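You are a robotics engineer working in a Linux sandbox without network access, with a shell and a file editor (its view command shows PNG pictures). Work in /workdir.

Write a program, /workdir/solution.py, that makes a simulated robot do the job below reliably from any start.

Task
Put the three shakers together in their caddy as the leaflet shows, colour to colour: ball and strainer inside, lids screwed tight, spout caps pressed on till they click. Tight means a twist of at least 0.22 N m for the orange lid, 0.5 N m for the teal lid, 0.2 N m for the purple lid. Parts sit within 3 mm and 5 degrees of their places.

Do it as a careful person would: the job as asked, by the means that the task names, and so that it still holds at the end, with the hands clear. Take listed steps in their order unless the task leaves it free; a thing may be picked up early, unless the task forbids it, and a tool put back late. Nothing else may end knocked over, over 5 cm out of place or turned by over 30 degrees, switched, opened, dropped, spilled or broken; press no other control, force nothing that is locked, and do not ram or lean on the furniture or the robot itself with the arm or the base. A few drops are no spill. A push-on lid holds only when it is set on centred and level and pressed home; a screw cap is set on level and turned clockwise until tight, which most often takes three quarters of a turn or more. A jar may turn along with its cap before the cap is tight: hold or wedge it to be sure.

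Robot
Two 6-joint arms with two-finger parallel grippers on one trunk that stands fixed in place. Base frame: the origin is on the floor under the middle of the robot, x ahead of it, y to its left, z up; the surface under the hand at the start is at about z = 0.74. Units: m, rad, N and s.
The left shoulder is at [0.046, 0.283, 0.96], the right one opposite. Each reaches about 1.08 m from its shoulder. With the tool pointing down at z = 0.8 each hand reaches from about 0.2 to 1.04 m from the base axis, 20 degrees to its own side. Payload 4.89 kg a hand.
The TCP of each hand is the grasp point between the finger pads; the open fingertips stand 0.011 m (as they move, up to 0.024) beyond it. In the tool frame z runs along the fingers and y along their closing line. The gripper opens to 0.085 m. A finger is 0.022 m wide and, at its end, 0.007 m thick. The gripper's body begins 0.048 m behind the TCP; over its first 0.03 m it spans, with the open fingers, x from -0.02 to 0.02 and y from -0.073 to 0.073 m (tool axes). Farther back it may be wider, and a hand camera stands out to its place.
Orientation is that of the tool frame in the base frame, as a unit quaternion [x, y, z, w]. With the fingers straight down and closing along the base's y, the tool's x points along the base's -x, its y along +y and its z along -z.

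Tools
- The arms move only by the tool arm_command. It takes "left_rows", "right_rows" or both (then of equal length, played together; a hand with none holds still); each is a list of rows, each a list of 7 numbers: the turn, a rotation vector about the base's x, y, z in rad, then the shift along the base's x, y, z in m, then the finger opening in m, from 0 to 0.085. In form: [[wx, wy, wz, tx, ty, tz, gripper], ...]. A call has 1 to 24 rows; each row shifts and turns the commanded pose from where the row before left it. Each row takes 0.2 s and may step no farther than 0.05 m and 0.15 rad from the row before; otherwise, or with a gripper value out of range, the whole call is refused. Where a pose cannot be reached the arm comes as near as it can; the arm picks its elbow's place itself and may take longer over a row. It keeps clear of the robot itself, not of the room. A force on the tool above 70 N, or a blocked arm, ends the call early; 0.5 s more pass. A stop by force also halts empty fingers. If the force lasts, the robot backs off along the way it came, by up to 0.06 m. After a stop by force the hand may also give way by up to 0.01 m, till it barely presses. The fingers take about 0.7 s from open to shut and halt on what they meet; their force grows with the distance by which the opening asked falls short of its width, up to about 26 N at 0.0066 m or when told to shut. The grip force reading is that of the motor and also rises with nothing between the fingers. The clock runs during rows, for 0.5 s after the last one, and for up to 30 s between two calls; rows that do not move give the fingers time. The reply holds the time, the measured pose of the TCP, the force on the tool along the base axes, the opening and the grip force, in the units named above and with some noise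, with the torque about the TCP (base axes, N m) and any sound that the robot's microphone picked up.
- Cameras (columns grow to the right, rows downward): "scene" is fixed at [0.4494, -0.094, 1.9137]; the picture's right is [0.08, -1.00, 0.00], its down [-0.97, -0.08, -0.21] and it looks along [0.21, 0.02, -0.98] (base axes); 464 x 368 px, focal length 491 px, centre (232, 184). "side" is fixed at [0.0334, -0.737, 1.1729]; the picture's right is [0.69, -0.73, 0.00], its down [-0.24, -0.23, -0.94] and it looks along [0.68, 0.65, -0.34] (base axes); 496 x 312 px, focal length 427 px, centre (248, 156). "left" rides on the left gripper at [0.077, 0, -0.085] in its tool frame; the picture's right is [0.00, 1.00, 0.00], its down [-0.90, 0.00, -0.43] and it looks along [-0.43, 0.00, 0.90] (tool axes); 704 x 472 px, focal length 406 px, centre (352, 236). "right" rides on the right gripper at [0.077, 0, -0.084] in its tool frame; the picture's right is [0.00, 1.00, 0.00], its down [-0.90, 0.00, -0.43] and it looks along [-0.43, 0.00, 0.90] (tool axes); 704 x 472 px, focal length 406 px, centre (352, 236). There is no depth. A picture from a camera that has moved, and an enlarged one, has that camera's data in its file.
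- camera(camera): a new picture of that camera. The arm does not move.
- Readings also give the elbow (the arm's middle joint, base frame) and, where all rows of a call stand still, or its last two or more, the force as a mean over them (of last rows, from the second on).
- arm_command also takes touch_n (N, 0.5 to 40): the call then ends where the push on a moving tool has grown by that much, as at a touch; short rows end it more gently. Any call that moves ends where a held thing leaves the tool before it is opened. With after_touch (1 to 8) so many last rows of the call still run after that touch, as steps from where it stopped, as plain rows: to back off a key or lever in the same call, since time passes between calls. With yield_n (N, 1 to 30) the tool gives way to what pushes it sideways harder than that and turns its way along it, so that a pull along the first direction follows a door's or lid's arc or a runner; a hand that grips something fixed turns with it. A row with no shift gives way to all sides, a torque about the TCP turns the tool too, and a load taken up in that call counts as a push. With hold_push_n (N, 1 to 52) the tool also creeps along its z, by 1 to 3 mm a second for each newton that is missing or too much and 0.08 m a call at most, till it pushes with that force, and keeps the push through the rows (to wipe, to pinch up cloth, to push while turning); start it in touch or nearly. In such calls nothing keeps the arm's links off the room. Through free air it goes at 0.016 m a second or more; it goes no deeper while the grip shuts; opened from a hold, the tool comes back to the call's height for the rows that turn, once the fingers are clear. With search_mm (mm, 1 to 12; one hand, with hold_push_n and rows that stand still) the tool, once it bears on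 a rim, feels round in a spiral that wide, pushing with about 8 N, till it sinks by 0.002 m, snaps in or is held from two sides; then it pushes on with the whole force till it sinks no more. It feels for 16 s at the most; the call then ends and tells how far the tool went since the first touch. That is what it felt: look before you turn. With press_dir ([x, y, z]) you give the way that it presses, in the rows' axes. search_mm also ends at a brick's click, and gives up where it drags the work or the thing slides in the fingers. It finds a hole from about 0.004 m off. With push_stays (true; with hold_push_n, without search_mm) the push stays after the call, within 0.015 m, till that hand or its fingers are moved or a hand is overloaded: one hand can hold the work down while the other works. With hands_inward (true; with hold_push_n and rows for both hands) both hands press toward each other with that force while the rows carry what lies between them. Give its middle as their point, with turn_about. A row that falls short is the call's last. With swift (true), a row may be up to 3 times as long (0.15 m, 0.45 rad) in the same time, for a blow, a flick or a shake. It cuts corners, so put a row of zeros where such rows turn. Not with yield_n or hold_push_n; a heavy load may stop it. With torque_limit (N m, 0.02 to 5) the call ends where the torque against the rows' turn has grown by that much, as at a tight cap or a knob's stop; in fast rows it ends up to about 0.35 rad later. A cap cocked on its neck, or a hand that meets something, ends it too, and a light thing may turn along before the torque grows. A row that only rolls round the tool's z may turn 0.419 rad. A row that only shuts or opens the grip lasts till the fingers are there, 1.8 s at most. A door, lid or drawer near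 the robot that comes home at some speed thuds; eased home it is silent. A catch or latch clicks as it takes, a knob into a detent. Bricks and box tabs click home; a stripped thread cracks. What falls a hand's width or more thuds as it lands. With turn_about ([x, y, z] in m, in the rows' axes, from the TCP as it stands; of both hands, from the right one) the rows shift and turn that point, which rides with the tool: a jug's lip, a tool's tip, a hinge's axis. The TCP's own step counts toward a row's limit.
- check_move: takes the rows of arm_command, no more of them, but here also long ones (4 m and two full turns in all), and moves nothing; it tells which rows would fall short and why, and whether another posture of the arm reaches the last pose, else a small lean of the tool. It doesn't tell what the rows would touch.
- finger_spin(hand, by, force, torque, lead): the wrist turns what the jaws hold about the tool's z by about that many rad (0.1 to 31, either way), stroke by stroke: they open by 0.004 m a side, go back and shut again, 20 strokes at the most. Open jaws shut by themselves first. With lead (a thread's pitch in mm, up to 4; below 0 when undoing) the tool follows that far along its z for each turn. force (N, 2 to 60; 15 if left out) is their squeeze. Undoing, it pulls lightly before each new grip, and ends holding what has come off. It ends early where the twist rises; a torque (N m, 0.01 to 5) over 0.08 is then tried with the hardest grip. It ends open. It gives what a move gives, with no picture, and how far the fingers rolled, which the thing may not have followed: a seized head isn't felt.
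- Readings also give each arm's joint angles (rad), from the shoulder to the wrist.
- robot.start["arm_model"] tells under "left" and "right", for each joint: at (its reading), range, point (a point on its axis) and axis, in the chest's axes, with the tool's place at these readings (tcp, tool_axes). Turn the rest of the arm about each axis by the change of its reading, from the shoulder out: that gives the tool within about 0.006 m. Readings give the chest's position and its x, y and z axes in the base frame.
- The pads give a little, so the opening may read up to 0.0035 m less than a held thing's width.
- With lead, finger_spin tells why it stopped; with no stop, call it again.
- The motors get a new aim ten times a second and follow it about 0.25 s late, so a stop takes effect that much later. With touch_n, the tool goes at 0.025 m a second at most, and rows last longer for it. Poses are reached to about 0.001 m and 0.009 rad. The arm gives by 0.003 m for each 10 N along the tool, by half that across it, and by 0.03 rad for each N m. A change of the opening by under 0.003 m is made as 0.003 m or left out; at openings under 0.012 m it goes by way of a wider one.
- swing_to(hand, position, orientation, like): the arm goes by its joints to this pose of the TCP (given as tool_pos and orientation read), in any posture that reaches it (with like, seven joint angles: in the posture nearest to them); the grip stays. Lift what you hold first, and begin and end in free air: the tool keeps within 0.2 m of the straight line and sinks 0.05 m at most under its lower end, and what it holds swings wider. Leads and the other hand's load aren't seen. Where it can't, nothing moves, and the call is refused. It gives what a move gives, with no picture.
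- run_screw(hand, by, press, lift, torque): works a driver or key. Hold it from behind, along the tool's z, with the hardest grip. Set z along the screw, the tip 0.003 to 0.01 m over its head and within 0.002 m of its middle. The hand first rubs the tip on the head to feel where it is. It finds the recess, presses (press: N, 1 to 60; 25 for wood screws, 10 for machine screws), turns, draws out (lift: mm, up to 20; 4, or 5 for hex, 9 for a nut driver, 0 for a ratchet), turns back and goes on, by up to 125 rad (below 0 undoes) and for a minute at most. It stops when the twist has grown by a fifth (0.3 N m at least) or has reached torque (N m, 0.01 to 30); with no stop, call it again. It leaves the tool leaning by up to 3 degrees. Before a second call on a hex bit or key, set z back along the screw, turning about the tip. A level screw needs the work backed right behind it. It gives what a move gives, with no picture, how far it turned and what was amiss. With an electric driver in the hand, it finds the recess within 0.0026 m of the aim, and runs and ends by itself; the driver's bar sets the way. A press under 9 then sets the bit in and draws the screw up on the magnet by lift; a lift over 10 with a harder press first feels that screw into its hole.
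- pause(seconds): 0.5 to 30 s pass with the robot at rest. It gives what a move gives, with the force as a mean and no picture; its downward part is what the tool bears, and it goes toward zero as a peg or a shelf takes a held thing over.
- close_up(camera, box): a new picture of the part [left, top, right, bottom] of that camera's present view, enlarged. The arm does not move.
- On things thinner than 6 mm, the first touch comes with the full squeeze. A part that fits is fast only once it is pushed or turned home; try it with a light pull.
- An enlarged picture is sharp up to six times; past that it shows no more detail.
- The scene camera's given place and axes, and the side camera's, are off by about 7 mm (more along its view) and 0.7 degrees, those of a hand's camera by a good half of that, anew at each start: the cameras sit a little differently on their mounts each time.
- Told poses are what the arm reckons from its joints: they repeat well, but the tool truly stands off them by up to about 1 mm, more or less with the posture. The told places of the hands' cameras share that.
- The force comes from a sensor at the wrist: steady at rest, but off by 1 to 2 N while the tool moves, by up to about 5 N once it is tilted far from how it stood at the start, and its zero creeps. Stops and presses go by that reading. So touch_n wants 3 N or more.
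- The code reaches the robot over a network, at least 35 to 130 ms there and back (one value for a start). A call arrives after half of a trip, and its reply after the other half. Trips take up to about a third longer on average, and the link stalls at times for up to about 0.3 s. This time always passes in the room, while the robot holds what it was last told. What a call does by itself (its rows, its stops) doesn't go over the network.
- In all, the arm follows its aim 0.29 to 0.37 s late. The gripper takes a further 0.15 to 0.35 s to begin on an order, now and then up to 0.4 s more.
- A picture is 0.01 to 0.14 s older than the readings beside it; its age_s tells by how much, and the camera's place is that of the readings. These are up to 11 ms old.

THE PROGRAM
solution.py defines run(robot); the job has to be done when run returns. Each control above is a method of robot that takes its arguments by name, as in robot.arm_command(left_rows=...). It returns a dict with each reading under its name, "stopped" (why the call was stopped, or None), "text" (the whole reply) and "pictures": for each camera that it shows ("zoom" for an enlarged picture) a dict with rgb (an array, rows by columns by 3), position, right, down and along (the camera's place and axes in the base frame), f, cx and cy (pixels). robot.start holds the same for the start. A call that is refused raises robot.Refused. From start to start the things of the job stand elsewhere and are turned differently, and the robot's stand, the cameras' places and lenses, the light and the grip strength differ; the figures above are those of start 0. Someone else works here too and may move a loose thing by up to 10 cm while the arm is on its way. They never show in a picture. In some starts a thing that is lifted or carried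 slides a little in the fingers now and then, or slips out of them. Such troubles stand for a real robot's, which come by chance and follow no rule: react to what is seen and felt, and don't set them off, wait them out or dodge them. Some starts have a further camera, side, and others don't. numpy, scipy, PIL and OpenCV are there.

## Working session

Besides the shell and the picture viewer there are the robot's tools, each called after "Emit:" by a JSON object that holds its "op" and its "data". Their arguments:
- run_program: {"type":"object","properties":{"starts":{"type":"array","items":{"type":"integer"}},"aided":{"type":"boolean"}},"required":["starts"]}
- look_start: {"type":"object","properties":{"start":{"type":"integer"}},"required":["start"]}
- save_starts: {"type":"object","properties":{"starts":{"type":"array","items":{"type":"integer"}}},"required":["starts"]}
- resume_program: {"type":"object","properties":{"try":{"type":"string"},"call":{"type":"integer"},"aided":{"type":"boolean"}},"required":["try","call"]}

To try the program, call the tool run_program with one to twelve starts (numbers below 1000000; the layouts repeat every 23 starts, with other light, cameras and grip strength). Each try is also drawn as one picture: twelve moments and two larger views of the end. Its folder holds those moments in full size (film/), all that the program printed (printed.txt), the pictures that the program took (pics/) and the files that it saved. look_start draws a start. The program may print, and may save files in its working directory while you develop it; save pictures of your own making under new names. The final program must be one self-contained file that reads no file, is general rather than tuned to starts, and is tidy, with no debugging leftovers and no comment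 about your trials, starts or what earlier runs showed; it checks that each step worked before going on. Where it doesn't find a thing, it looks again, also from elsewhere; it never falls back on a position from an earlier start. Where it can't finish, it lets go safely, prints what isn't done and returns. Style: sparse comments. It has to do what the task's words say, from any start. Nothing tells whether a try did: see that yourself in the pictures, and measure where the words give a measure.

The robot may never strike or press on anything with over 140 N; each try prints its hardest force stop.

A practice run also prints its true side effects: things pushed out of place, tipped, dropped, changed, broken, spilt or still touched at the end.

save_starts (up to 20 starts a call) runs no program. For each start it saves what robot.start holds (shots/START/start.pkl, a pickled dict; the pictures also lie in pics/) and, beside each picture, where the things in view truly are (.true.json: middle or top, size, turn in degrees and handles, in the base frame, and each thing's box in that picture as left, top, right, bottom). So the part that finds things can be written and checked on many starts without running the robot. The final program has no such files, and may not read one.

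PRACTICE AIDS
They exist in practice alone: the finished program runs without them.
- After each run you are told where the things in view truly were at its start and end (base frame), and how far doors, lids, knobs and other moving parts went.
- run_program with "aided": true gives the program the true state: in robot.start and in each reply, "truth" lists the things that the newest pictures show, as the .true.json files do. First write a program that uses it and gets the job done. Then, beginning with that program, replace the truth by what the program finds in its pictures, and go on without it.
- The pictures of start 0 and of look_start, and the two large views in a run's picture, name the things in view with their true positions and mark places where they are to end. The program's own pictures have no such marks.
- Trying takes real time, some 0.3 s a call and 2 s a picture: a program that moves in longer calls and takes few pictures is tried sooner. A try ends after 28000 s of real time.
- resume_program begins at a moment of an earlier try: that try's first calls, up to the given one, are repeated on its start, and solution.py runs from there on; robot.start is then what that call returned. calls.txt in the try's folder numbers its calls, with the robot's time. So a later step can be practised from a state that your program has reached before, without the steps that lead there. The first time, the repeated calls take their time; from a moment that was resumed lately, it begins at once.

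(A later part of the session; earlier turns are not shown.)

Emit:
{"op": "run_program", "data": {"starts": [50046,70012,70013,70018,70019,70022,70023,70025,70027,70028,70030,70034]}}

```text
start 50046: the program ran to its end; ended at 1180 s after 610 calls; force stops 0; side effects: none; picture: runs/032_start50046/film.png
truly, at the start (base frame, m): shaker caddy middle [0.645, -0.12, 0.766], turned -90.0 degrees; orange shaker cup middle [0.561, -0.054, 0.803], turned -95.0 degrees; mixing ball middle [0.496, -0.162, 0.755], turned -147.0 degrees; white strainer middle [0.469, 0.005, 0.751], turned 38.0 degrees; teal shaker cup middle [0.887, 0.119, 0.765], turned 83.0 degrees; mixing ball middle [0.557, -0.185, 0.763], turned -178.0 degrees; white strainer middle [0.954, 0.255, 0.752], turned 180.0 degrees; purple shaker cup middle [0.537, 0.156, 0.803], turned -44.0 degrees; mixing ball middle [0.757, -0.602, 0.755], turned 107.0 degrees; white strainer middle [0.712, 0.252, 0.759], turned 26.0 degrees; orange lid middle [0.504, -0.416, 0.767], turned 35.0 degrees; orange spout cap middle [0.59, -0.582, 0.749], turned -82.0 degrees; teal lid middle [0.769, -0.523, 0.77], turned -57.0 degrees; teal spout cap middle [0.37, -0.511, 0.749], turned -79.0 degrees; purple lid middle [0.743, -0.366, 0.77], turned -134.0 degrees; purple spout cap middle [0.483, -0.223, 0.749], turned 46.0 degrees
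truly, at the end (base frame, m): shaker caddy middle [0.646, -0.12, 0.766], turned -90.0 degrees; orange shaker cup middle [0.646, -0.026, 0.809], turned 157.0 degrees; mixing ball middle [0.647, -0.026, 0.773], turned 41.0 degrees; white strainer middle [0.647, -0.215, 0.867], turned -58.0 degrees; teal shaker cup middle [0.646, -0.119, 0.809], turned 104.0 degrees; mixing ball middle [0.648, -0.119, 0.773], turned 9.0 degrees; purple shaker cup middle [0.647, -0.215, 0.809], turned -160.0 degrees; mixing ball middle [0.646, -0.208, 0.773], turned 25.0 degrees; white strainer middle [0.645, -0.12, 0.867], turned -112.0 degrees; orange lid middle [0.646, -0.026, 0.874], turned 36.0 degrees; orange spout cap middle [0.646, -0.026, 0.893], turned -34.0 degrees; teal lid middle [0.646, -0.119, 0.875], turned -16.0 degrees; teal spout cap middle [0.646, -0.119, 0.893], turned -61.0 degrees; purple lid middle [0.647, -0.215, 0.874], turned -101.0 degrees; purple spout cap middle [0.647, -0.215, 0.893], turned 16.0 degrees
there is no room to grasp the teal cup
orange shaker: done, lid tight at 0.62 N m
teal shaker: done, lid tight at 0.88 N m
purple shaker: done, lid tight at 0.72 N m
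[sim 1180 s, calls 611, pictures 128, real 1516 s, cpu 194 s]

start 70012: the program ran to its end; ended at 1123 s after 564 calls; force stops 0; side effects: none; picture: runs/032_start70012/film.png
truly, at the start (base frame, m): shaker caddy middle [0.745, -0.02, 0.766], turned -90.0 degrees; orange shaker cup middle [0.482, 0.203, 0.795], turned 119.0 degrees; mixing ball middle [0.835, -0.497, 0.755], turned 114.0 degrees; white strainer middle [0.637, -0.037, 0.759], turned 31.0 degrees; teal shaker cup middle [0.786, 0.51, 0.795], turned -52.0 degrees; mixing ball middle [0.817, -0.291, 0.763], turned -113.0 degrees; white strainer middle [0.632, 0.363, 0.759], turned 97.0 degrees; purple shaker cup middle [0.795, 0.199, 0.803], turned 39.0 degrees; mixing ball middle [0.608, -0.406, 0.755], turned -179.0 degrees; white strainer middle [0.631, 0.16, 0.759], turned 94.0 degrees; orange lid middle [0.878, -0.419, 0.77], turned -23.0 degrees; orange spout cap middle [0.7, -0.436, 0.757], turned -141.0 degrees; teal lid middle [0.92, -0.329, 0.767], turned -15.0 degrees; teal spout cap middle [0.576, -0.279, 0.749], turned 180.0 degrees; purple lid middle [0.605, -0.188, 0.767], turned 39.0 degrees; purple spout cap middle [0.827, -0.029, 0.757], turned -156.0 degrees
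truly, at the end (base frame, m): shaker caddy middle [0.745, -0.021, 0.766], turned -90.0 degrees; orange shaker cup middle [0.747, 0.074, 0.809], turned 3.0 degrees; mixing ball middle [0.749, -0.016, 0.773], turned -50.0 degrees; white strainer middle [0.747, 0.075, 0.867], turned -147.0 degrees; teal shaker cup middle [0.745, -0.021, 0.809], turned 105.0 degrees; mixing ball middle [0.746, -0.11, 0.773], turned 105.0 degrees; white strainer middle [0.744, -0.021, 0.867], turned -61.0 degrees; purple shaker cup middle [0.746, -0.116, 0.809], turned -55.0 degrees; mixing ball middle [0.749, 0.068, 0.773], turned 31.0 degrees; white strainer middle [0.746, -0.115, 0.867], turned -10.0 degrees; orange lid middle [0.747, 0.074, 0.874], turned 15.0 degrees; orange spout cap middle [0.747, 0.074, 0.893], turned -141.0 degrees; teal lid middle [0.745, -0.021, 0.875], turned 2.0 degrees; teal spout cap middle [0.745, -0.021, 0.893], turned 163.0 degrees; purple lid middle [0.746, -0.116, 0.874], turned 55.0 degrees; purple spout cap middle [0.746, -0.116, 0.893], turned 72.0 degrees
the fingers missed the orange cap
the orange cap is not where it was
orange shaker: done, lid tight at 0.98 N m
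teal shaker: done, lid tight at 0.88 N m
purple shaker: done, lid tight at 0.63 N m
[sim 1123 s, calls 565, pictures 119, real 1429 s, cpu 168 s]

start 70013: the program ran to its end; ended at 1145 s after 598 calls; force stops 0; side effects: none; picture: runs/032_start70013/film.png
truly, at the start (base frame, m): shaker caddy middle [0.645, 0.03, 0.766], turned -90.0 degrees; orange shaker cup middle [0.437, 0.372, 0.766], turned 81.0 degrees; mixing ball middle [0.739, -0.368, 0.763], turned 68.0 degrees; white strainer middle [0.654, 0.302, 0.759], turned -113.0 degrees; teal shaker cup middle [0.544, 0.512, 0.795], turned 155.0 degrees; mixing ball middle [0.622, -0.427, 0.755], turned 36.0 degrees; white strainer middle [0.513, 0.198, 0.756], turned -67.0 degrees; purple shaker cup middle [0.491, 0.103, 0.795], turned 176.0 degrees; mixing ball middle [0.536, -0.153, 0.763], turned -94.0 degrees; white strainer middle [0.9, 0.34, 0.751], turned 167.0 degrees; orange lid middle [0.927, -0.314, 0.762], turned -90.0 degrees; orange spout cap middle [0.523, -0.409, 0.753], turned 160.0 degrees; teal lid middle [0.404, -0.134, 0.762], turned -174.0 degrees; teal spout cap middle [0.791, -0.329, 0.757], turned 2.0 degrees; purple lid middle [0.724, -0.22, 0.77], turned -136.0 degrees; purple spout cap middle [0.435, -0.258, 0.749], turned 158.0 degrees
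truly, at the end (base frame, m): shaker caddy middle [0.646, 0.03, 0.766], turned -90.0 degrees; orange shaker cup middle [0.647, 0.126, 0.809], turned 149.0 degrees; mixing ball middle [0.646, -0.065, 0.773], turned -79.0 degrees; white strainer middle [0.647, 0.126, 0.867], turned 103.0 degrees; teal shaker cup middle [0.647, 0.03, 0.809], turned -45.0 degrees; mixing ball middle [0.649, 0.028, 0.773], turned -178.0 degrees; white strainer middle [0.646, 0.03, 0.867], turned 164.0 degrees; purple shaker cup middle [0.646, -0.064, 0.809], turned 62.0 degrees; mixing ball middle [0.65, 0.132, 0.773], turned 88.0 degrees; white strainer middle [0.646, -0.064, 0.867], turned 28.0 degrees; orange lid middle [0.647, 0.126, 0.874], turned -61.0 degrees; orange spout cap middle [0.647, 0.126, 0.893], turned 99.0 degrees; teal lid middle [0.647, 0.03, 0.875], turned 177.0 degrees; teal spout cap middle [0.647, 0.03, 0.893], turned -9.0 degrees; purple lid middle [0.646, -0.064, 0.874], turned -116.0 degrees; purple spout cap middle [0.646, -0.064, 0.893], turned 137.0 degrees
the fingers missed the white strainer
orange shaker: done, lid tight at 0.61 N m
teal shaker: done, lid tight at 0.90 N m
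purple shaker: done, lid tight at 0.63 N m
[sim 1145 s, calls 599, pictures 124, real 1394 s, cpu 153 s]

start 70018: the program ran to its end; ended at 1123 s after 604 calls; force stops 0; side effects: none; picture: runs/032_start70018/film.png
truly, at the start (base frame, m): shaker caddy middle [0.595, -0.02, 0.766], turned -90.0 degrees; orange shaker cup middle [0.771, 0.238, 0.799], turned 9.0 degrees; mixing ball middle [0.622, -0.205, 0.763], turned -173.0 degrees; white strainer middle [0.614, 0.415, 0.758], turned -55.0 degrees; teal shaker cup middle [0.841, 0.259, 0.795], turned -65.0 degrees; mixing ball middle [0.511, -0.163, 0.763], turned -62.0 degrees; white strainer middle [0.466, 0.224, 0.757], turned 90.0 degrees; purple shaker cup middle [0.693, 0.072, 0.803], turned 83.0 degrees; mixing ball middle [0.613, -0.468, 0.755], turned -66.0 degrees; white strainer middle [0.652, 0.234, 0.759], turned -96.0 degrees; orange lid middle [0.677, -0.339, 0.77], turned -141.0 degrees; orange spout cap middle [0.43, -0.198, 0.749], turned -142.0 degrees; teal lid middle [0.804, -0.48, 0.762], turned -65.0 degrees; teal spout cap middle [0.532, -0.468, 0.753], turned 174.0 degrees; purple lid middle [0.882, -0.359, 0.762], turned 84.0 degrees; purple spout cap middle [0.754, -0.301, 0.754], turned -97.0 degrees
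truly, at the end (base frame, m): shaker caddy middle [0.596, -0.02, 0.766], turned -90.0 degrees; orange shaker cup middle [0.595, 0.075, 0.809], turned -135.0 degrees; mixing ball middle [0.597, -0.11, 0.773], turned -13.0 degrees; white strainer middle [0.596, 0.075, 0.867], turned 150.0 degrees; teal shaker cup middle [0.597, -0.019, 0.809], turned 126.0 degrees; mixing ball middle [0.598, 0.081, 0.773], turned 160.0 degrees; white strainer middle [0.598, -0.019, 0.867], turned -31.0 degrees; purple shaker cup middle [0.597, -0.116, 0.809], turned -37.0 degrees; mixing ball middle [0.603, -0.019, 0.773], turned -126.0 degrees; white strainer middle [0.597, -0.115, 0.867], turned 137.0 degrees; orange lid middle [0.595, 0.075, 0.874], turned -121.0 degrees; orange spout cap middle [0.595, 0.075, 0.893], turned -170.0 degrees; teal lid middle [0.597, -0.019, 0.875], turned -58.0 degrees; teal spout cap middle [0.597, -0.019, 0.893], turned 132.0 degrees; purple lid middle [0.597, -0.116, 0.874], turned 119.0 degrees; purple spout cap middle [0.597, -0.116, 0.893], turned -116.0 degrees
orange shaker: done, lid tight at 0.71 N m
teal shaker: done, lid tight at 0.93 N m
purple shaker: done, lid tight at 0.71 N m
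[sim 1123 s, calls 605, pictures 140, real 1405 s, cpu 182 s]

start 70019: the program ran to its end; ended at 1690 s after 866 calls; force stops 0; side effects: none; picture: runs/032_start70019/film.png
truly, at the start (base frame, m): shaker caddy middle [0.582, -0.126, 0.766], turned -90.0 degrees; orange shaker cup middle [0.516, 0.385, 0.795], turned 22.0 degrees; mixing ball middle [0.769, -0.561, 0.755], turned -134.0 degrees; white strainer middle [0.872, 0.159, 0.751], turned 46.0 degrees; teal shaker cup middle [0.499, 0.061, 0.803], turned 93.0 degrees; mixing ball middle [0.543, -0.616, 0.755], turned -105.0 degrees; white strainer middle [0.466, 0.303, 0.759], turned 84.0 degrees; purple shaker cup middle [0.558, 0.162, 0.803], turned -112.0 degrees; mixing ball middle [0.659, -0.211, 0.763], turned 147.0 degrees; white strainer middle [0.451, 0.136, 0.757], turned 84.0 degrees; orange lid middle [0.608, -0.638, 0.762], turned -12.0 degrees; orange spout cap middle [0.524, -0.39, 0.757], turned -63.0 degrees; teal lid middle [0.67, -0.408, 0.77], turned -54.0 degrees; teal spout cap middle [0.477, -0.437, 0.757], turned 172.0 degrees; purple lid middle [0.488, -0.309, 0.77], turned 3.0 degrees; purple spout cap middle [0.463, -0.184, 0.757], turned 133.0 degrees
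truly, at the end (base frame, m): shaker caddy middle [0.582, -0.126, 0.766], turned -90.0 degrees; orange shaker cup middle [0.583, -0.03, 0.809], turned 92.0 degrees; mixing ball middle [0.587, -0.025, 0.773], turned 96.0 degrees; white strainer middle [0.583, -0.22, 0.867], turned -84.0 degrees; teal shaker cup middle [0.216, -0.057, 0.765], turned -140.0 degrees; mixing ball middle [0.584, -0.22, 0.773], turned 126.0 degrees; white strainer middle [0.583, -0.031, 0.867], turned -42.0 degrees; purple shaker cup middle [0.583, -0.221, 0.809], turned 130.0 degrees; mixing ball middle [0.659, -0.211, 0.763], turned 147.0 degrees; white strainer middle [0.446, 0.14, 0.756], turned 86.0 degrees; orange lid middle [0.583, -0.03, 0.874], turned 46.0 degrees; orange spout cap middle [0.583, -0.03, 0.893], turned -64.0 degrees; teal lid middle [0.67, -0.408, 0.77], turned -54.0 degrees; teal spout cap middle [0.477, -0.437, 0.757], turned 172.0 degrees; purple lid middle [0.583, -0.221, 0.874], turned 22.0 degrees; purple spout cap middle [0.583, -0.221, 0.893], turned 102.0 degrees
the left arm stopped in row 8 (left hand): the held thing left the tool; the commanded pose is now the measured one
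the left arm stopped in row 22 (left hand): the held thing left the tool; the commanded pose is now the measured one
the fingers missed the teal cup
the fingers missed the teal cup
the fingers missed the teal cup
the fingers missed the teal cup
the fingers missed the teal cup
the fingers missed the teal cup
the fingers missed the teal cup
the teal cup has moved
the fingers missed the teal cup
the fingers missed the teal cup
the fingers missed the teal cup
the fingers missed the teal cup
the fingers missed the teal cup
the fingers missed the teal cup
the fingers missed the teal cup
the fingers missed the teal cup
the teal cup has moved
the fingers missed the teal cup
the fingers missed the teal cup
the fingers missed the teal cup
the fingers missed the teal cup
the fingers missed the teal cup
the fingers missed the teal cup
the fingers missed the teal cup
the fingers missed the teal cup
the fingers missed the teal cup
the fingers missed the teal cup
the fingers missed the teal cup
the fingers missed the teal cup
the fingers missed the teal cup
orange shaker: done, lid tight at 0.62 N m
teal shaker: not done: cup, ball, strainer, lid, twist, cap, click
purple shaker: done, lid tight at 0.79 N m
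[sim 1690 s, calls 867, pictures 205, real 1702 s, cpu 270 s]

start 70022: the program ran to its end; ended at 1440 s after 616 calls; force stops 0; side effects: none; picture: runs/032_start70022/film.png
truly, at the start (base frame, m): shaker caddy middle [0.595, -0.17, 0.766], turned -90.0 degrees; orange shaker cup middle [0.391, -0.028, 0.766], turned 89.0 degrees; mixing ball middle [0.611, -0.489, 0.767], turned -179.0 degrees; white strainer middle [0.677, 0.137, 0.759], turned 42.0 degrees; teal shaker cup middle [0.595, 0.022, 0.803], turned 132.0 degrees; mixing ball middle [0.48, -0.201, 0.763], turned 105.0 degrees; white strainer middle [0.676, 0.266, 0.758], turned 79.0 degrees; purple shaker cup middle [0.688, -0.018, 0.803], turned 88.0 degrees; mixing ball middle [0.755, -0.613, 0.755], turned 64.0 degrees; white strainer middle [0.492, 0.133, 0.759], turned 102.0 degrees; orange lid middle [0.46, -0.374, 0.768], turned 6.0 degrees; orange spout cap middle [0.466, -0.598, 0.753], turned 75.0 degrees; teal lid middle [0.456, -0.461, 0.767], turned -80.0 degrees; teal spout cap middle [0.666, -0.257, 0.757], turned 21.0 degrees; purple lid middle [0.644, -0.624, 0.767], turned 141.0 degrees; purple spout cap middle [0.51, -0.648, 0.749], turned -176.0 degrees
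truly, at the end (base frame, m): shaker caddy middle [0.596, -0.17, 0.766], turned -90.0 degrees; orange shaker cup middle [0.597, -0.074, 0.809], turned -48.0 degrees; mixing ball middle [0.599, -0.271, 0.773], turned 107.0 degrees; white strainer middle [0.596, -0.168, 0.867], turned -26.0 degrees; teal shaker cup middle [0.597, -0.169, 0.809], turned 42.0 degrees; mixing ball middle [0.601, -0.07, 0.773], turned -12.0 degrees; white strainer middle [0.597, -0.074, 0.867], turned 12.0 degrees; purple shaker cup middle [0.597, -0.265, 0.809], turned 38.0 degrees; mixing ball middle [0.602, -0.171, 0.773], turned -38.0 degrees; white strainer middle [0.597, -0.265, 0.867], turned 63.0 degrees; orange lid middle [0.597, -0.074, 0.874], turned 58.0 degrees; orange spout cap middle [0.597, -0.074, 0.893], turned 57.0 degrees; teal lid middle [0.597, -0.169, 0.875], turned 52.0 degrees; teal spout cap middle [0.597, -0.169, 0.893], turned -121.0 degrees; purple lid middle [0.597, -0.265, 0.875], turned -89.0 degrees; purple spout cap middle [0.51, -0.648, 0.749], turned -176.0 degrees
the way to the purple cup is not free
the way to the purple cup is not free
the way to the purple cup is not free
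the way to the purple cup is not free
the way to the purple cup is not free
the way to the purple cup is not free
the way to the purple cup is not free
the way to the purple cup is not free
the way to the purple cup is not free
the way to the purple cup is not free
orange shaker: done, lid tight at 0.60 N m
teal shaker: done, lid tight at 0.91 N m
purple shaker: not done: twist, cap, click
[sim 1440 s, calls 617, pictures 141, real 1655 s, cpu 328 s]

start 70023: the program ran to its end; ended at 1104 s after 593 calls; force stops 0; side effects: none; picture: runs/032_start70023/film.png
truly, at the start (base frame, m): shaker caddy middle [0.695, -0.02, 0.766], turned -90.0 degrees; orange shaker cup middle [0.734, 0.261, 0.803], turned 83.0 degrees; mixing ball middle [0.6, -0.396, 0.763], turned -45.0 degrees; white strainer middle [0.568, 0.08, 0.757], turned 24.0 degrees; teal shaker cup middle [0.788, 0.344, 0.803], turned 93.0 degrees; mixing ball middle [0.616, -0.174, 0.763], turned 104.0 degrees; white strainer middle [0.664, 0.355, 0.759], turned -142.0 degrees; purple shaker cup middle [0.738, 0.493, 0.795], turned 176.0 degrees; mixing ball middle [0.806, -0.119, 0.763], turned 52.0 degrees; white strainer middle [0.576, 0.155, 0.759], turned 178.0 degrees; orange lid middle [0.826, -0.454, 0.768], turned -127.0 degrees; orange spout cap middle [0.61, -0.106, 0.757], turned 69.0 degrees; teal lid middle [0.788, -0.225, 0.77], turned -90.0 degrees; teal spout cap middle [0.556, -0.227, 0.753], turned 81.0 degrees; purple lid middle [0.68, -0.528, 0.762], turned -72.0 degrees; purple spout cap middle [0.448, -0.187, 0.749], turned 53.0 degrees
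truly, at the end (base frame, m): shaker caddy middle [0.696, -0.02, 0.766], turned -90.0 degrees; orange shaker cup middle [0.698, 0.074, 0.809], turned -63.0 degrees; mixing ball middle [0.701, 0.069, 0.773], turned 170.0 degrees; white strainer middle [0.698, 0.074, 0.867], turned -95.0 degrees; teal shaker cup middle [0.697, -0.019, 0.809], turned -94.0 degrees; mixing ball middle [0.701, -0.019, 0.773], turned -65.0 degrees; white strainer middle [0.696, -0.019, 0.867], turned 53.0 degrees; purple shaker cup middle [0.696, -0.115, 0.809], turned 25.0 degrees; mixing ball middle [0.697, -0.115, 0.773], turned -140.0 degrees; white strainer middle [0.695, -0.115, 0.867], turned 54.0 degrees; orange lid middle [0.698, 0.074, 0.874], turned -117.0 degrees; orange spout cap middle [0.698, 0.074, 0.893], turned 47.0 degrees; teal lid middle [0.697, -0.019, 0.875], turned -87.0 degrees; teal spout cap middle [0.697, -0.019, 0.893], turned -168.0 degrees; purple lid middle [0.696, -0.115, 0.874], turned -34.0 degrees; purple spout cap middle [0.696, -0.115, 0.893], turned 16.0 degrees
the fingers missed the orange cap
the orange cap is not where it was
orange shaker: done, lid tight at 0.62 N m
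teal shaker: done, lid tight at 0.91 N m
purple shaker: done, lid tight at 0.66 N m
[sim 1104 s, calls 594, pictures 128, real 1371 s, cpu 166 s]

start 70025: the program ran to its end; ended at 1348 s after 863 calls; force stops 0; side effects: none; picture: runs/032_start70025/film.png
truly, at the start (base frame, m): shaker caddy middle [0.595, -0.17, 0.766], turned -90.0 degrees; orange shaker cup middle [0.487, 0.255, 0.803], turned -23.0 degrees; mixing ball middle [0.684, -0.657, 0.755], turned -106.0 degrees; white strainer middle [0.582, 0.222, 0.759], turned -42.0 degrees; teal shaker cup middle [0.692, 0.307, 0.795], turned 163.0 degrees; mixing ball middle [0.687, -0.362, 0.763], turned -10.0 degrees; white strainer middle [0.483, -0.055, 0.759], turned -133.0 degrees; purple shaker cup middle [0.843, 0.172, 0.795], turned 119.0 degrees; mixing ball middle [0.55, -0.586, 0.763], turned 30.0 degrees; white strainer middle [0.655, 0.089, 0.759], turned -60.0 degrees; orange lid middle [0.472, -0.593, 0.767], turned -12.0 degrees; orange spout cap middle [0.672, -0.402, 0.757], turned 69.0 degrees; teal lid middle [0.877, -0.428, 0.762], turned -137.0 degrees; teal spout cap middle [0.496, -0.34, 0.757], turned 54.0 degrees; purple lid middle [0.502, -0.221, 0.77], turned 98.0 degrees; purple spout cap middle [0.79, -0.47, 0.749], turned -35.0 degrees
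truly, at the end (base frame, m): shaker caddy middle [0.595, -0.171, 0.766], turned -90.0 degrees; orange shaker cup middle [0.597, -0.076, 0.809], turned -2.0 degrees; mixing ball middle [0.594, -0.081, 0.773], turned -85.0 degrees; white strainer middle [0.597, -0.075, 0.867], turned -24.0 degrees; teal shaker cup middle [0.595, -0.171, 0.809], turned -16.0 degrees; mixing ball middle [0.599, -0.272, 0.773], turned -165.0 degrees; white strainer middle [0.595, -0.267, 0.867], turned 142.0 degrees; purple shaker cup middle [0.596, -0.266, 0.809], turned 16.0 degrees; mixing ball middle [0.6, -0.168, 0.773], turned -103.0 degrees; white strainer middle [0.595, -0.17, 0.867], turned 174.0 degrees; orange lid middle [0.597, -0.076, 0.874], turned -166.0 degrees; orange spout cap middle [0.597, -0.076, 0.893], turned 49.0 degrees; teal lid middle [0.595, -0.171, 0.875], turned 166.0 degrees; teal spout cap middle [0.595, -0.171, 0.893], turned 42.0 degrees; purple lid middle [0.596, -0.266, 0.874], turned 105.0 degrees; purple spout cap middle [0.596, -0.266, 0.893], turned -29.0 degrees
the way to the orange cup is not free
the fingers missed the orange cap
orange shaker: done, lid tight at 0.82 N m
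teal shaker: done, lid tight at 0.91 N m
purple shaker: done, lid tight at 0.64 N m
[sim 1348 s, calls 864, pictures 127, real 1910 s, cpu 173 s]

start 70027: the program ran to its end; ended at 1055 s after 534 calls; force stops 0; side effects: none; picture: runs/032_start70027/film.png
truly, at the start (base frame, m): shaker caddy middle [0.645, -0.02, 0.766], turned -90.0 degrees; orange shaker cup middle [0.645, 0.467, 0.795], turned 100.0 degrees; mixing ball middle [0.661, -0.213, 0.763], turned 147.0 degrees; white strainer middle [0.51, 0.135, 0.756], turned -79.0 degrees; teal shaker cup middle [0.903, 0.247, 0.795], turned 43.0 degrees; mixing ball middle [0.525, -0.439, 0.763], turned 54.0 degrees; white strainer middle [0.539, 0.284, 0.759], turned -50.0 degrees; purple shaker cup middle [0.533, 0.022, 0.803], turned -89.0 degrees; mixing ball middle [0.815, -0.391, 0.755], turned -31.0 degrees; white strainer middle [0.641, 0.313, 0.759], turned -91.0 degrees; orange lid middle [0.657, -0.514, 0.762], turned 117.0 degrees; orange spout cap middle [0.738, -0.116, 0.757], turned -51.0 degrees; teal lid middle [0.58, -0.25, 0.77], turned -171.0 degrees; teal spout cap middle [0.448, -0.167, 0.749], turned 18.0 degrees; purple lid middle [0.527, -0.11, 0.77], turned 108.0 degrees; purple spout cap middle [0.87, -0.332, 0.749], turned -48.0 degrees
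truly, at the end (base frame, m): shaker caddy middle [0.645, -0.02, 0.766], turned -90.0 degrees; orange shaker cup middle [0.645, 0.076, 0.809], turned -48.0 degrees; mixing ball middle [0.647, -0.107, 0.773], turned -61.0 degrees; white strainer middle [0.645, 0.077, 0.867], turned 166.0 degrees; teal shaker cup middle [0.647, -0.02, 0.809], turned -118.0 degrees; mixing ball middle [0.65, -0.019, 0.773], turned -96.0 degrees; white strainer middle [0.645, -0.113, 0.867], turned -175.0 degrees; purple shaker cup middle [0.646, -0.113, 0.809], turned 173.0 degrees; mixing ball middle [0.648, 0.078, 0.773], turned -177.0 degrees; orange lid middle [0.645, 0.076, 0.874], turned 167.0 degrees; orange spout cap middle [0.645, 0.076, 0.893], turned -98.0 degrees; teal lid middle [0.647, -0.02, 0.875], turned -158.0 degrees; teal spout cap middle [0.647, -0.02, 0.893], turned -14.0 degrees; purple lid middle [0.646, -0.113, 0.874], turned 138.0 degrees; purple spout cap middle [0.646, -0.113, 0.893], turned -78.0 degrees
orange shaker: done, lid tight at 0.64 N m
teal shaker: done, lid tight at 0.88 N m
purple shaker: done, lid tight at 0.63 N m
[sim 1055 s, calls 535, pictures 115, real 1273 s, cpu 150 s]

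start 70028: the program ran to its end; ended at 1013 s after 534 calls; force stops 0; side effects: none; picture: runs/032_start70028/film.png
truly, at the start (base frame, m): shaker caddy middle [0.645, -0.12, 0.766], turned -90.0 degrees; orange shaker cup middle [0.663, 0.399, 0.795], turned -31.0 degrees; mixing ball middle [0.622, -0.513, 0.763], turned -94.0 degrees; white strainer middle [0.538, -0.167, 0.759], turned 110.0 degrees; teal shaker cup middle [0.873, 0.174, 0.795], turned -52.0 degrees; mixing ball middle [0.678, -0.592, 0.755], turned 80.0 degrees; white strainer middle [0.567, 0.24, 0.759], turned -6.0 degrees; purple shaker cup middle [0.64, 0.08, 0.803], turned 92.0 degrees; mixing ball middle [0.753, -0.532, 0.763], turned -139.0 degrees; white strainer middle [0.512, 0.113, 0.756], turned 89.0 degrees; orange lid middle [0.807, -0.441, 0.768], turned -97.0 degrees; orange spout cap middle [0.732, -0.405, 0.757], turned 11.0 degrees; teal lid middle [0.716, -0.464, 0.77], turned 179.0 degrees; teal spout cap middle [0.531, -0.506, 0.757], turned 76.0 degrees; purple lid middle [0.505, -0.365, 0.767], turned 53.0 degrees; purple spout cap middle [0.559, -0.094, 0.757], turned 145.0 degrees
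truly, at the end (base frame, m): shaker caddy middle [0.646, -0.12, 0.766], turned -90.0 degrees; orange shaker cup middle [0.647, -0.024, 0.809], turned -175.0 degrees; mixing ball middle [0.647, -0.208, 0.773], turned 78.0 degrees; white strainer middle [0.647, -0.025, 0.867], turned -60.0 degrees; teal shaker cup middle [0.647, -0.12, 0.809], turned 149.0 degrees; mixing ball middle [0.647, -0.025, 0.773], turned -47.0 degrees; white strainer middle [0.646, -0.215, 0.867], turned -134.0 degrees; purple shaker cup middle [0.646, -0.214, 0.809], turned -18.0 degrees; mixing ball middle [0.647, -0.127, 0.773], turned 88.0 degrees; white strainer middle [0.647, -0.121, 0.867], turned -22.0 degrees; orange lid middle [0.647, -0.024, 0.874], turned -101.0 degrees; orange spout cap middle [0.647, -0.024, 0.893], turned 7.0 degrees; teal lid middle [0.647, -0.12, 0.875], turned 157.0 degrees; teal spout cap middle [0.647, -0.12, 0.893], turned 89.0 degrees; purple lid middle [0.646, -0.214, 0.874], turned 77.0 degrees; purple spout cap middle [0.646, -0.214, 0.893], turned -142.0 degrees
orange shaker: done, lid tight at 0.88 N m
teal shaker: done, lid tight at 0.91 N m
purple shaker: done, lid tight at 0.66 N m
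[sim 1013 s, calls 535, pictures 115, real 1289 s, cpu 146 s]

start 70030: the program ran to its end; ended at 1135 s after 598 calls; force stops 0; side effects: none; picture: runs/032_start70030/film.png
truly, at the start (base frame, m): shaker caddy middle [0.645, -0.02, 0.766], turned -90.0 degrees; orange shaker cup middle [0.445, 0.188, 0.766], turned 90.0 degrees; mixing ball middle [0.505, -0.29, 0.755], turned 135.0 degrees; white strainer middle [0.548, 0.223, 0.759], turned -93.0 degrees; teal shaker cup middle [0.874, 0.294, 0.766], turned 94.0 degrees; mixing ball middle [0.545, -0.168, 0.763], turned -2.0 degrees; white strainer middle [0.706, 0.328, 0.759], turned 159.0 degrees; purple shaker cup middle [0.743, -0.114, 0.803], turned -60.0 degrees; mixing ball middle [0.544, -0.37, 0.763], turned -150.0 degrees; white strainer middle [0.547, 0.409, 0.759], turned -126.0 degrees; orange lid middle [0.657, -0.537, 0.762], turned -43.0 degrees; orange spout cap middle [0.806, -0.272, 0.753], turned 124.0 degrees; teal lid middle [0.751, -0.408, 0.77], turned 50.0 degrees; teal spout cap middle [0.599, -0.404, 0.757], turned -62.0 degrees; purple lid middle [0.714, -0.282, 0.77], turned 97.0 degrees; purple spout cap middle [0.435, -0.441, 0.749], turned 101.0 degrees
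truly, at the end (base frame, m): shaker caddy middle [0.646, -0.02, 0.766], turned -90.0 degrees; orange shaker cup middle [0.647, 0.076, 0.809], turned 1.0 degrees; mixing ball middle [0.652, 0.079, 0.773], turned -20.0 degrees; white strainer middle [0.647, -0.02, 0.867], turned 143.0 degrees; teal shaker cup middle [0.647, -0.02, 0.809], turned 74.0 degrees; mixing ball middle [0.648, -0.122, 0.773], turned -174.0 degrees; white strainer middle [0.646, -0.117, 0.867], turned 22.0 degrees; purple shaker cup middle [0.647, -0.116, 0.809], turned 128.0 degrees; mixing ball middle [0.648, -0.026, 0.773], turned 58.0 degrees; white strainer middle [0.647, 0.076, 0.867], turned 84.0 degrees; orange lid middle [0.647, 0.076, 0.874], turned -26.0 degrees; orange spout cap middle [0.647, 0.076, 0.893], turned 115.0 degrees; teal lid middle [0.647, -0.02, 0.875], turned 80.0 degrees; teal spout cap middle [0.647, -0.02, 0.893], turned -60.0 degrees; purple lid middle [0.647, -0.116, 0.874], turned 118.0 degrees; purple spout cap middle [0.647, -0.116, 0.893], turned 106.0 degrees
orange shaker: done, lid tight at 0.81 N m
teal shaker: done, lid tight at 0.91 N m
purple shaker: done, lid tight at 0.73 N m
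[sim 1135 s, calls 599, pictures 126, real 1406 s, cpu 168 s]

start 70034: the program ran to its end; ended at 1018 s after 559 calls; force stops 0; side effects: none; picture: runs/032_start70034/film.png
truly, at the start (base frame, m): shaker caddy middle [0.595, -0.12, 0.766], turned -90.0 degrees; orange shaker cup middle [0.814, 0.2, 0.795], turned -115.0 degrees; mixing ball middle [0.46, -0.441, 0.755], turned 116.0 degrees; white strainer middle [0.516, 0.074, 0.759], turned -177.0 degrees; teal shaker cup middle [0.691, 0.307, 0.803], turned -36.0 degrees; mixing ball middle [0.456, -0.34, 0.755], turned 28.0 degrees; white strainer middle [0.461, 0.174, 0.756], turned -12.0 degrees; purple shaker cup middle [0.506, 0.36, 0.795], turned -74.0 degrees; mixing ball middle [0.601, -0.568, 0.755], turned 103.0 degrees; white strainer middle [0.631, 0.413, 0.751], turned -96.0 degrees; orange lid middle [0.709, -0.578, 0.767], turned 97.0 degrees; orange spout cap middle [0.649, -0.347, 0.757], turned 161.0 degrees; teal lid middle [0.803, -0.42, 0.762], turned -102.0 degrees; teal spout cap middle [0.508, -0.529, 0.757], turned 35.0 degrees; purple lid middle [0.505, -0.182, 0.77], turned -81.0 degrees; purple spout cap middle [0.394, -0.215, 0.749], turned -53.0 degrees
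truly, at the end (base frame, m): shaker caddy middle [0.596, -0.12, 0.766], turned -90.0 degrees; orange shaker cup middle [0.597, -0.025, 0.809], turned 83.0 degrees; mixing ball middle [0.597, -0.219, 0.773], turned -33.0 degrees; white strainer middle [0.595, -0.216, 0.867], turned 63.0 degrees; teal shaker cup middle [0.596, -0.119, 0.809], turned 164.0 degrees; mixing ball middle [0.599, -0.031, 0.773], turned -122.0 degrees; white strainer middle [0.597, -0.025, 0.867], turned -130.0 degrees; purple shaker cup middle [0.595, -0.216, 0.809], turned 141.0 degrees; mixing ball middle [0.601, -0.122, 0.773], turned 40.0 degrees; white strainer middle [0.595, -0.119, 0.867], turned 115.0 degrees; orange lid middle [0.597, -0.025, 0.874], turned 123.0 degrees; orange spout cap middle [0.597, -0.025, 0.893], turned 157.0 degrees; teal lid middle [0.596, -0.119, 0.875], turned -62.0 degrees; teal spout cap middle [0.596, -0.119, 0.893], turned 51.0 degrees; purple lid middle [0.595, -0.216, 0.874], turned -75.0 degrees; purple spout cap middle [0.595, -0.216, 0.893], turned -86.0 degrees
the fingers missed the white strainer
the white strainer is not where it was
orange shaker: done, lid tight at 0.70 N m
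teal shaker: done, lid tight at 0.88 N m
purple shaker: done, lid tight at 0.60 N m
[sim 1018 s, calls 560, pictures 119, real 1243 s, cpu 142 s]
```

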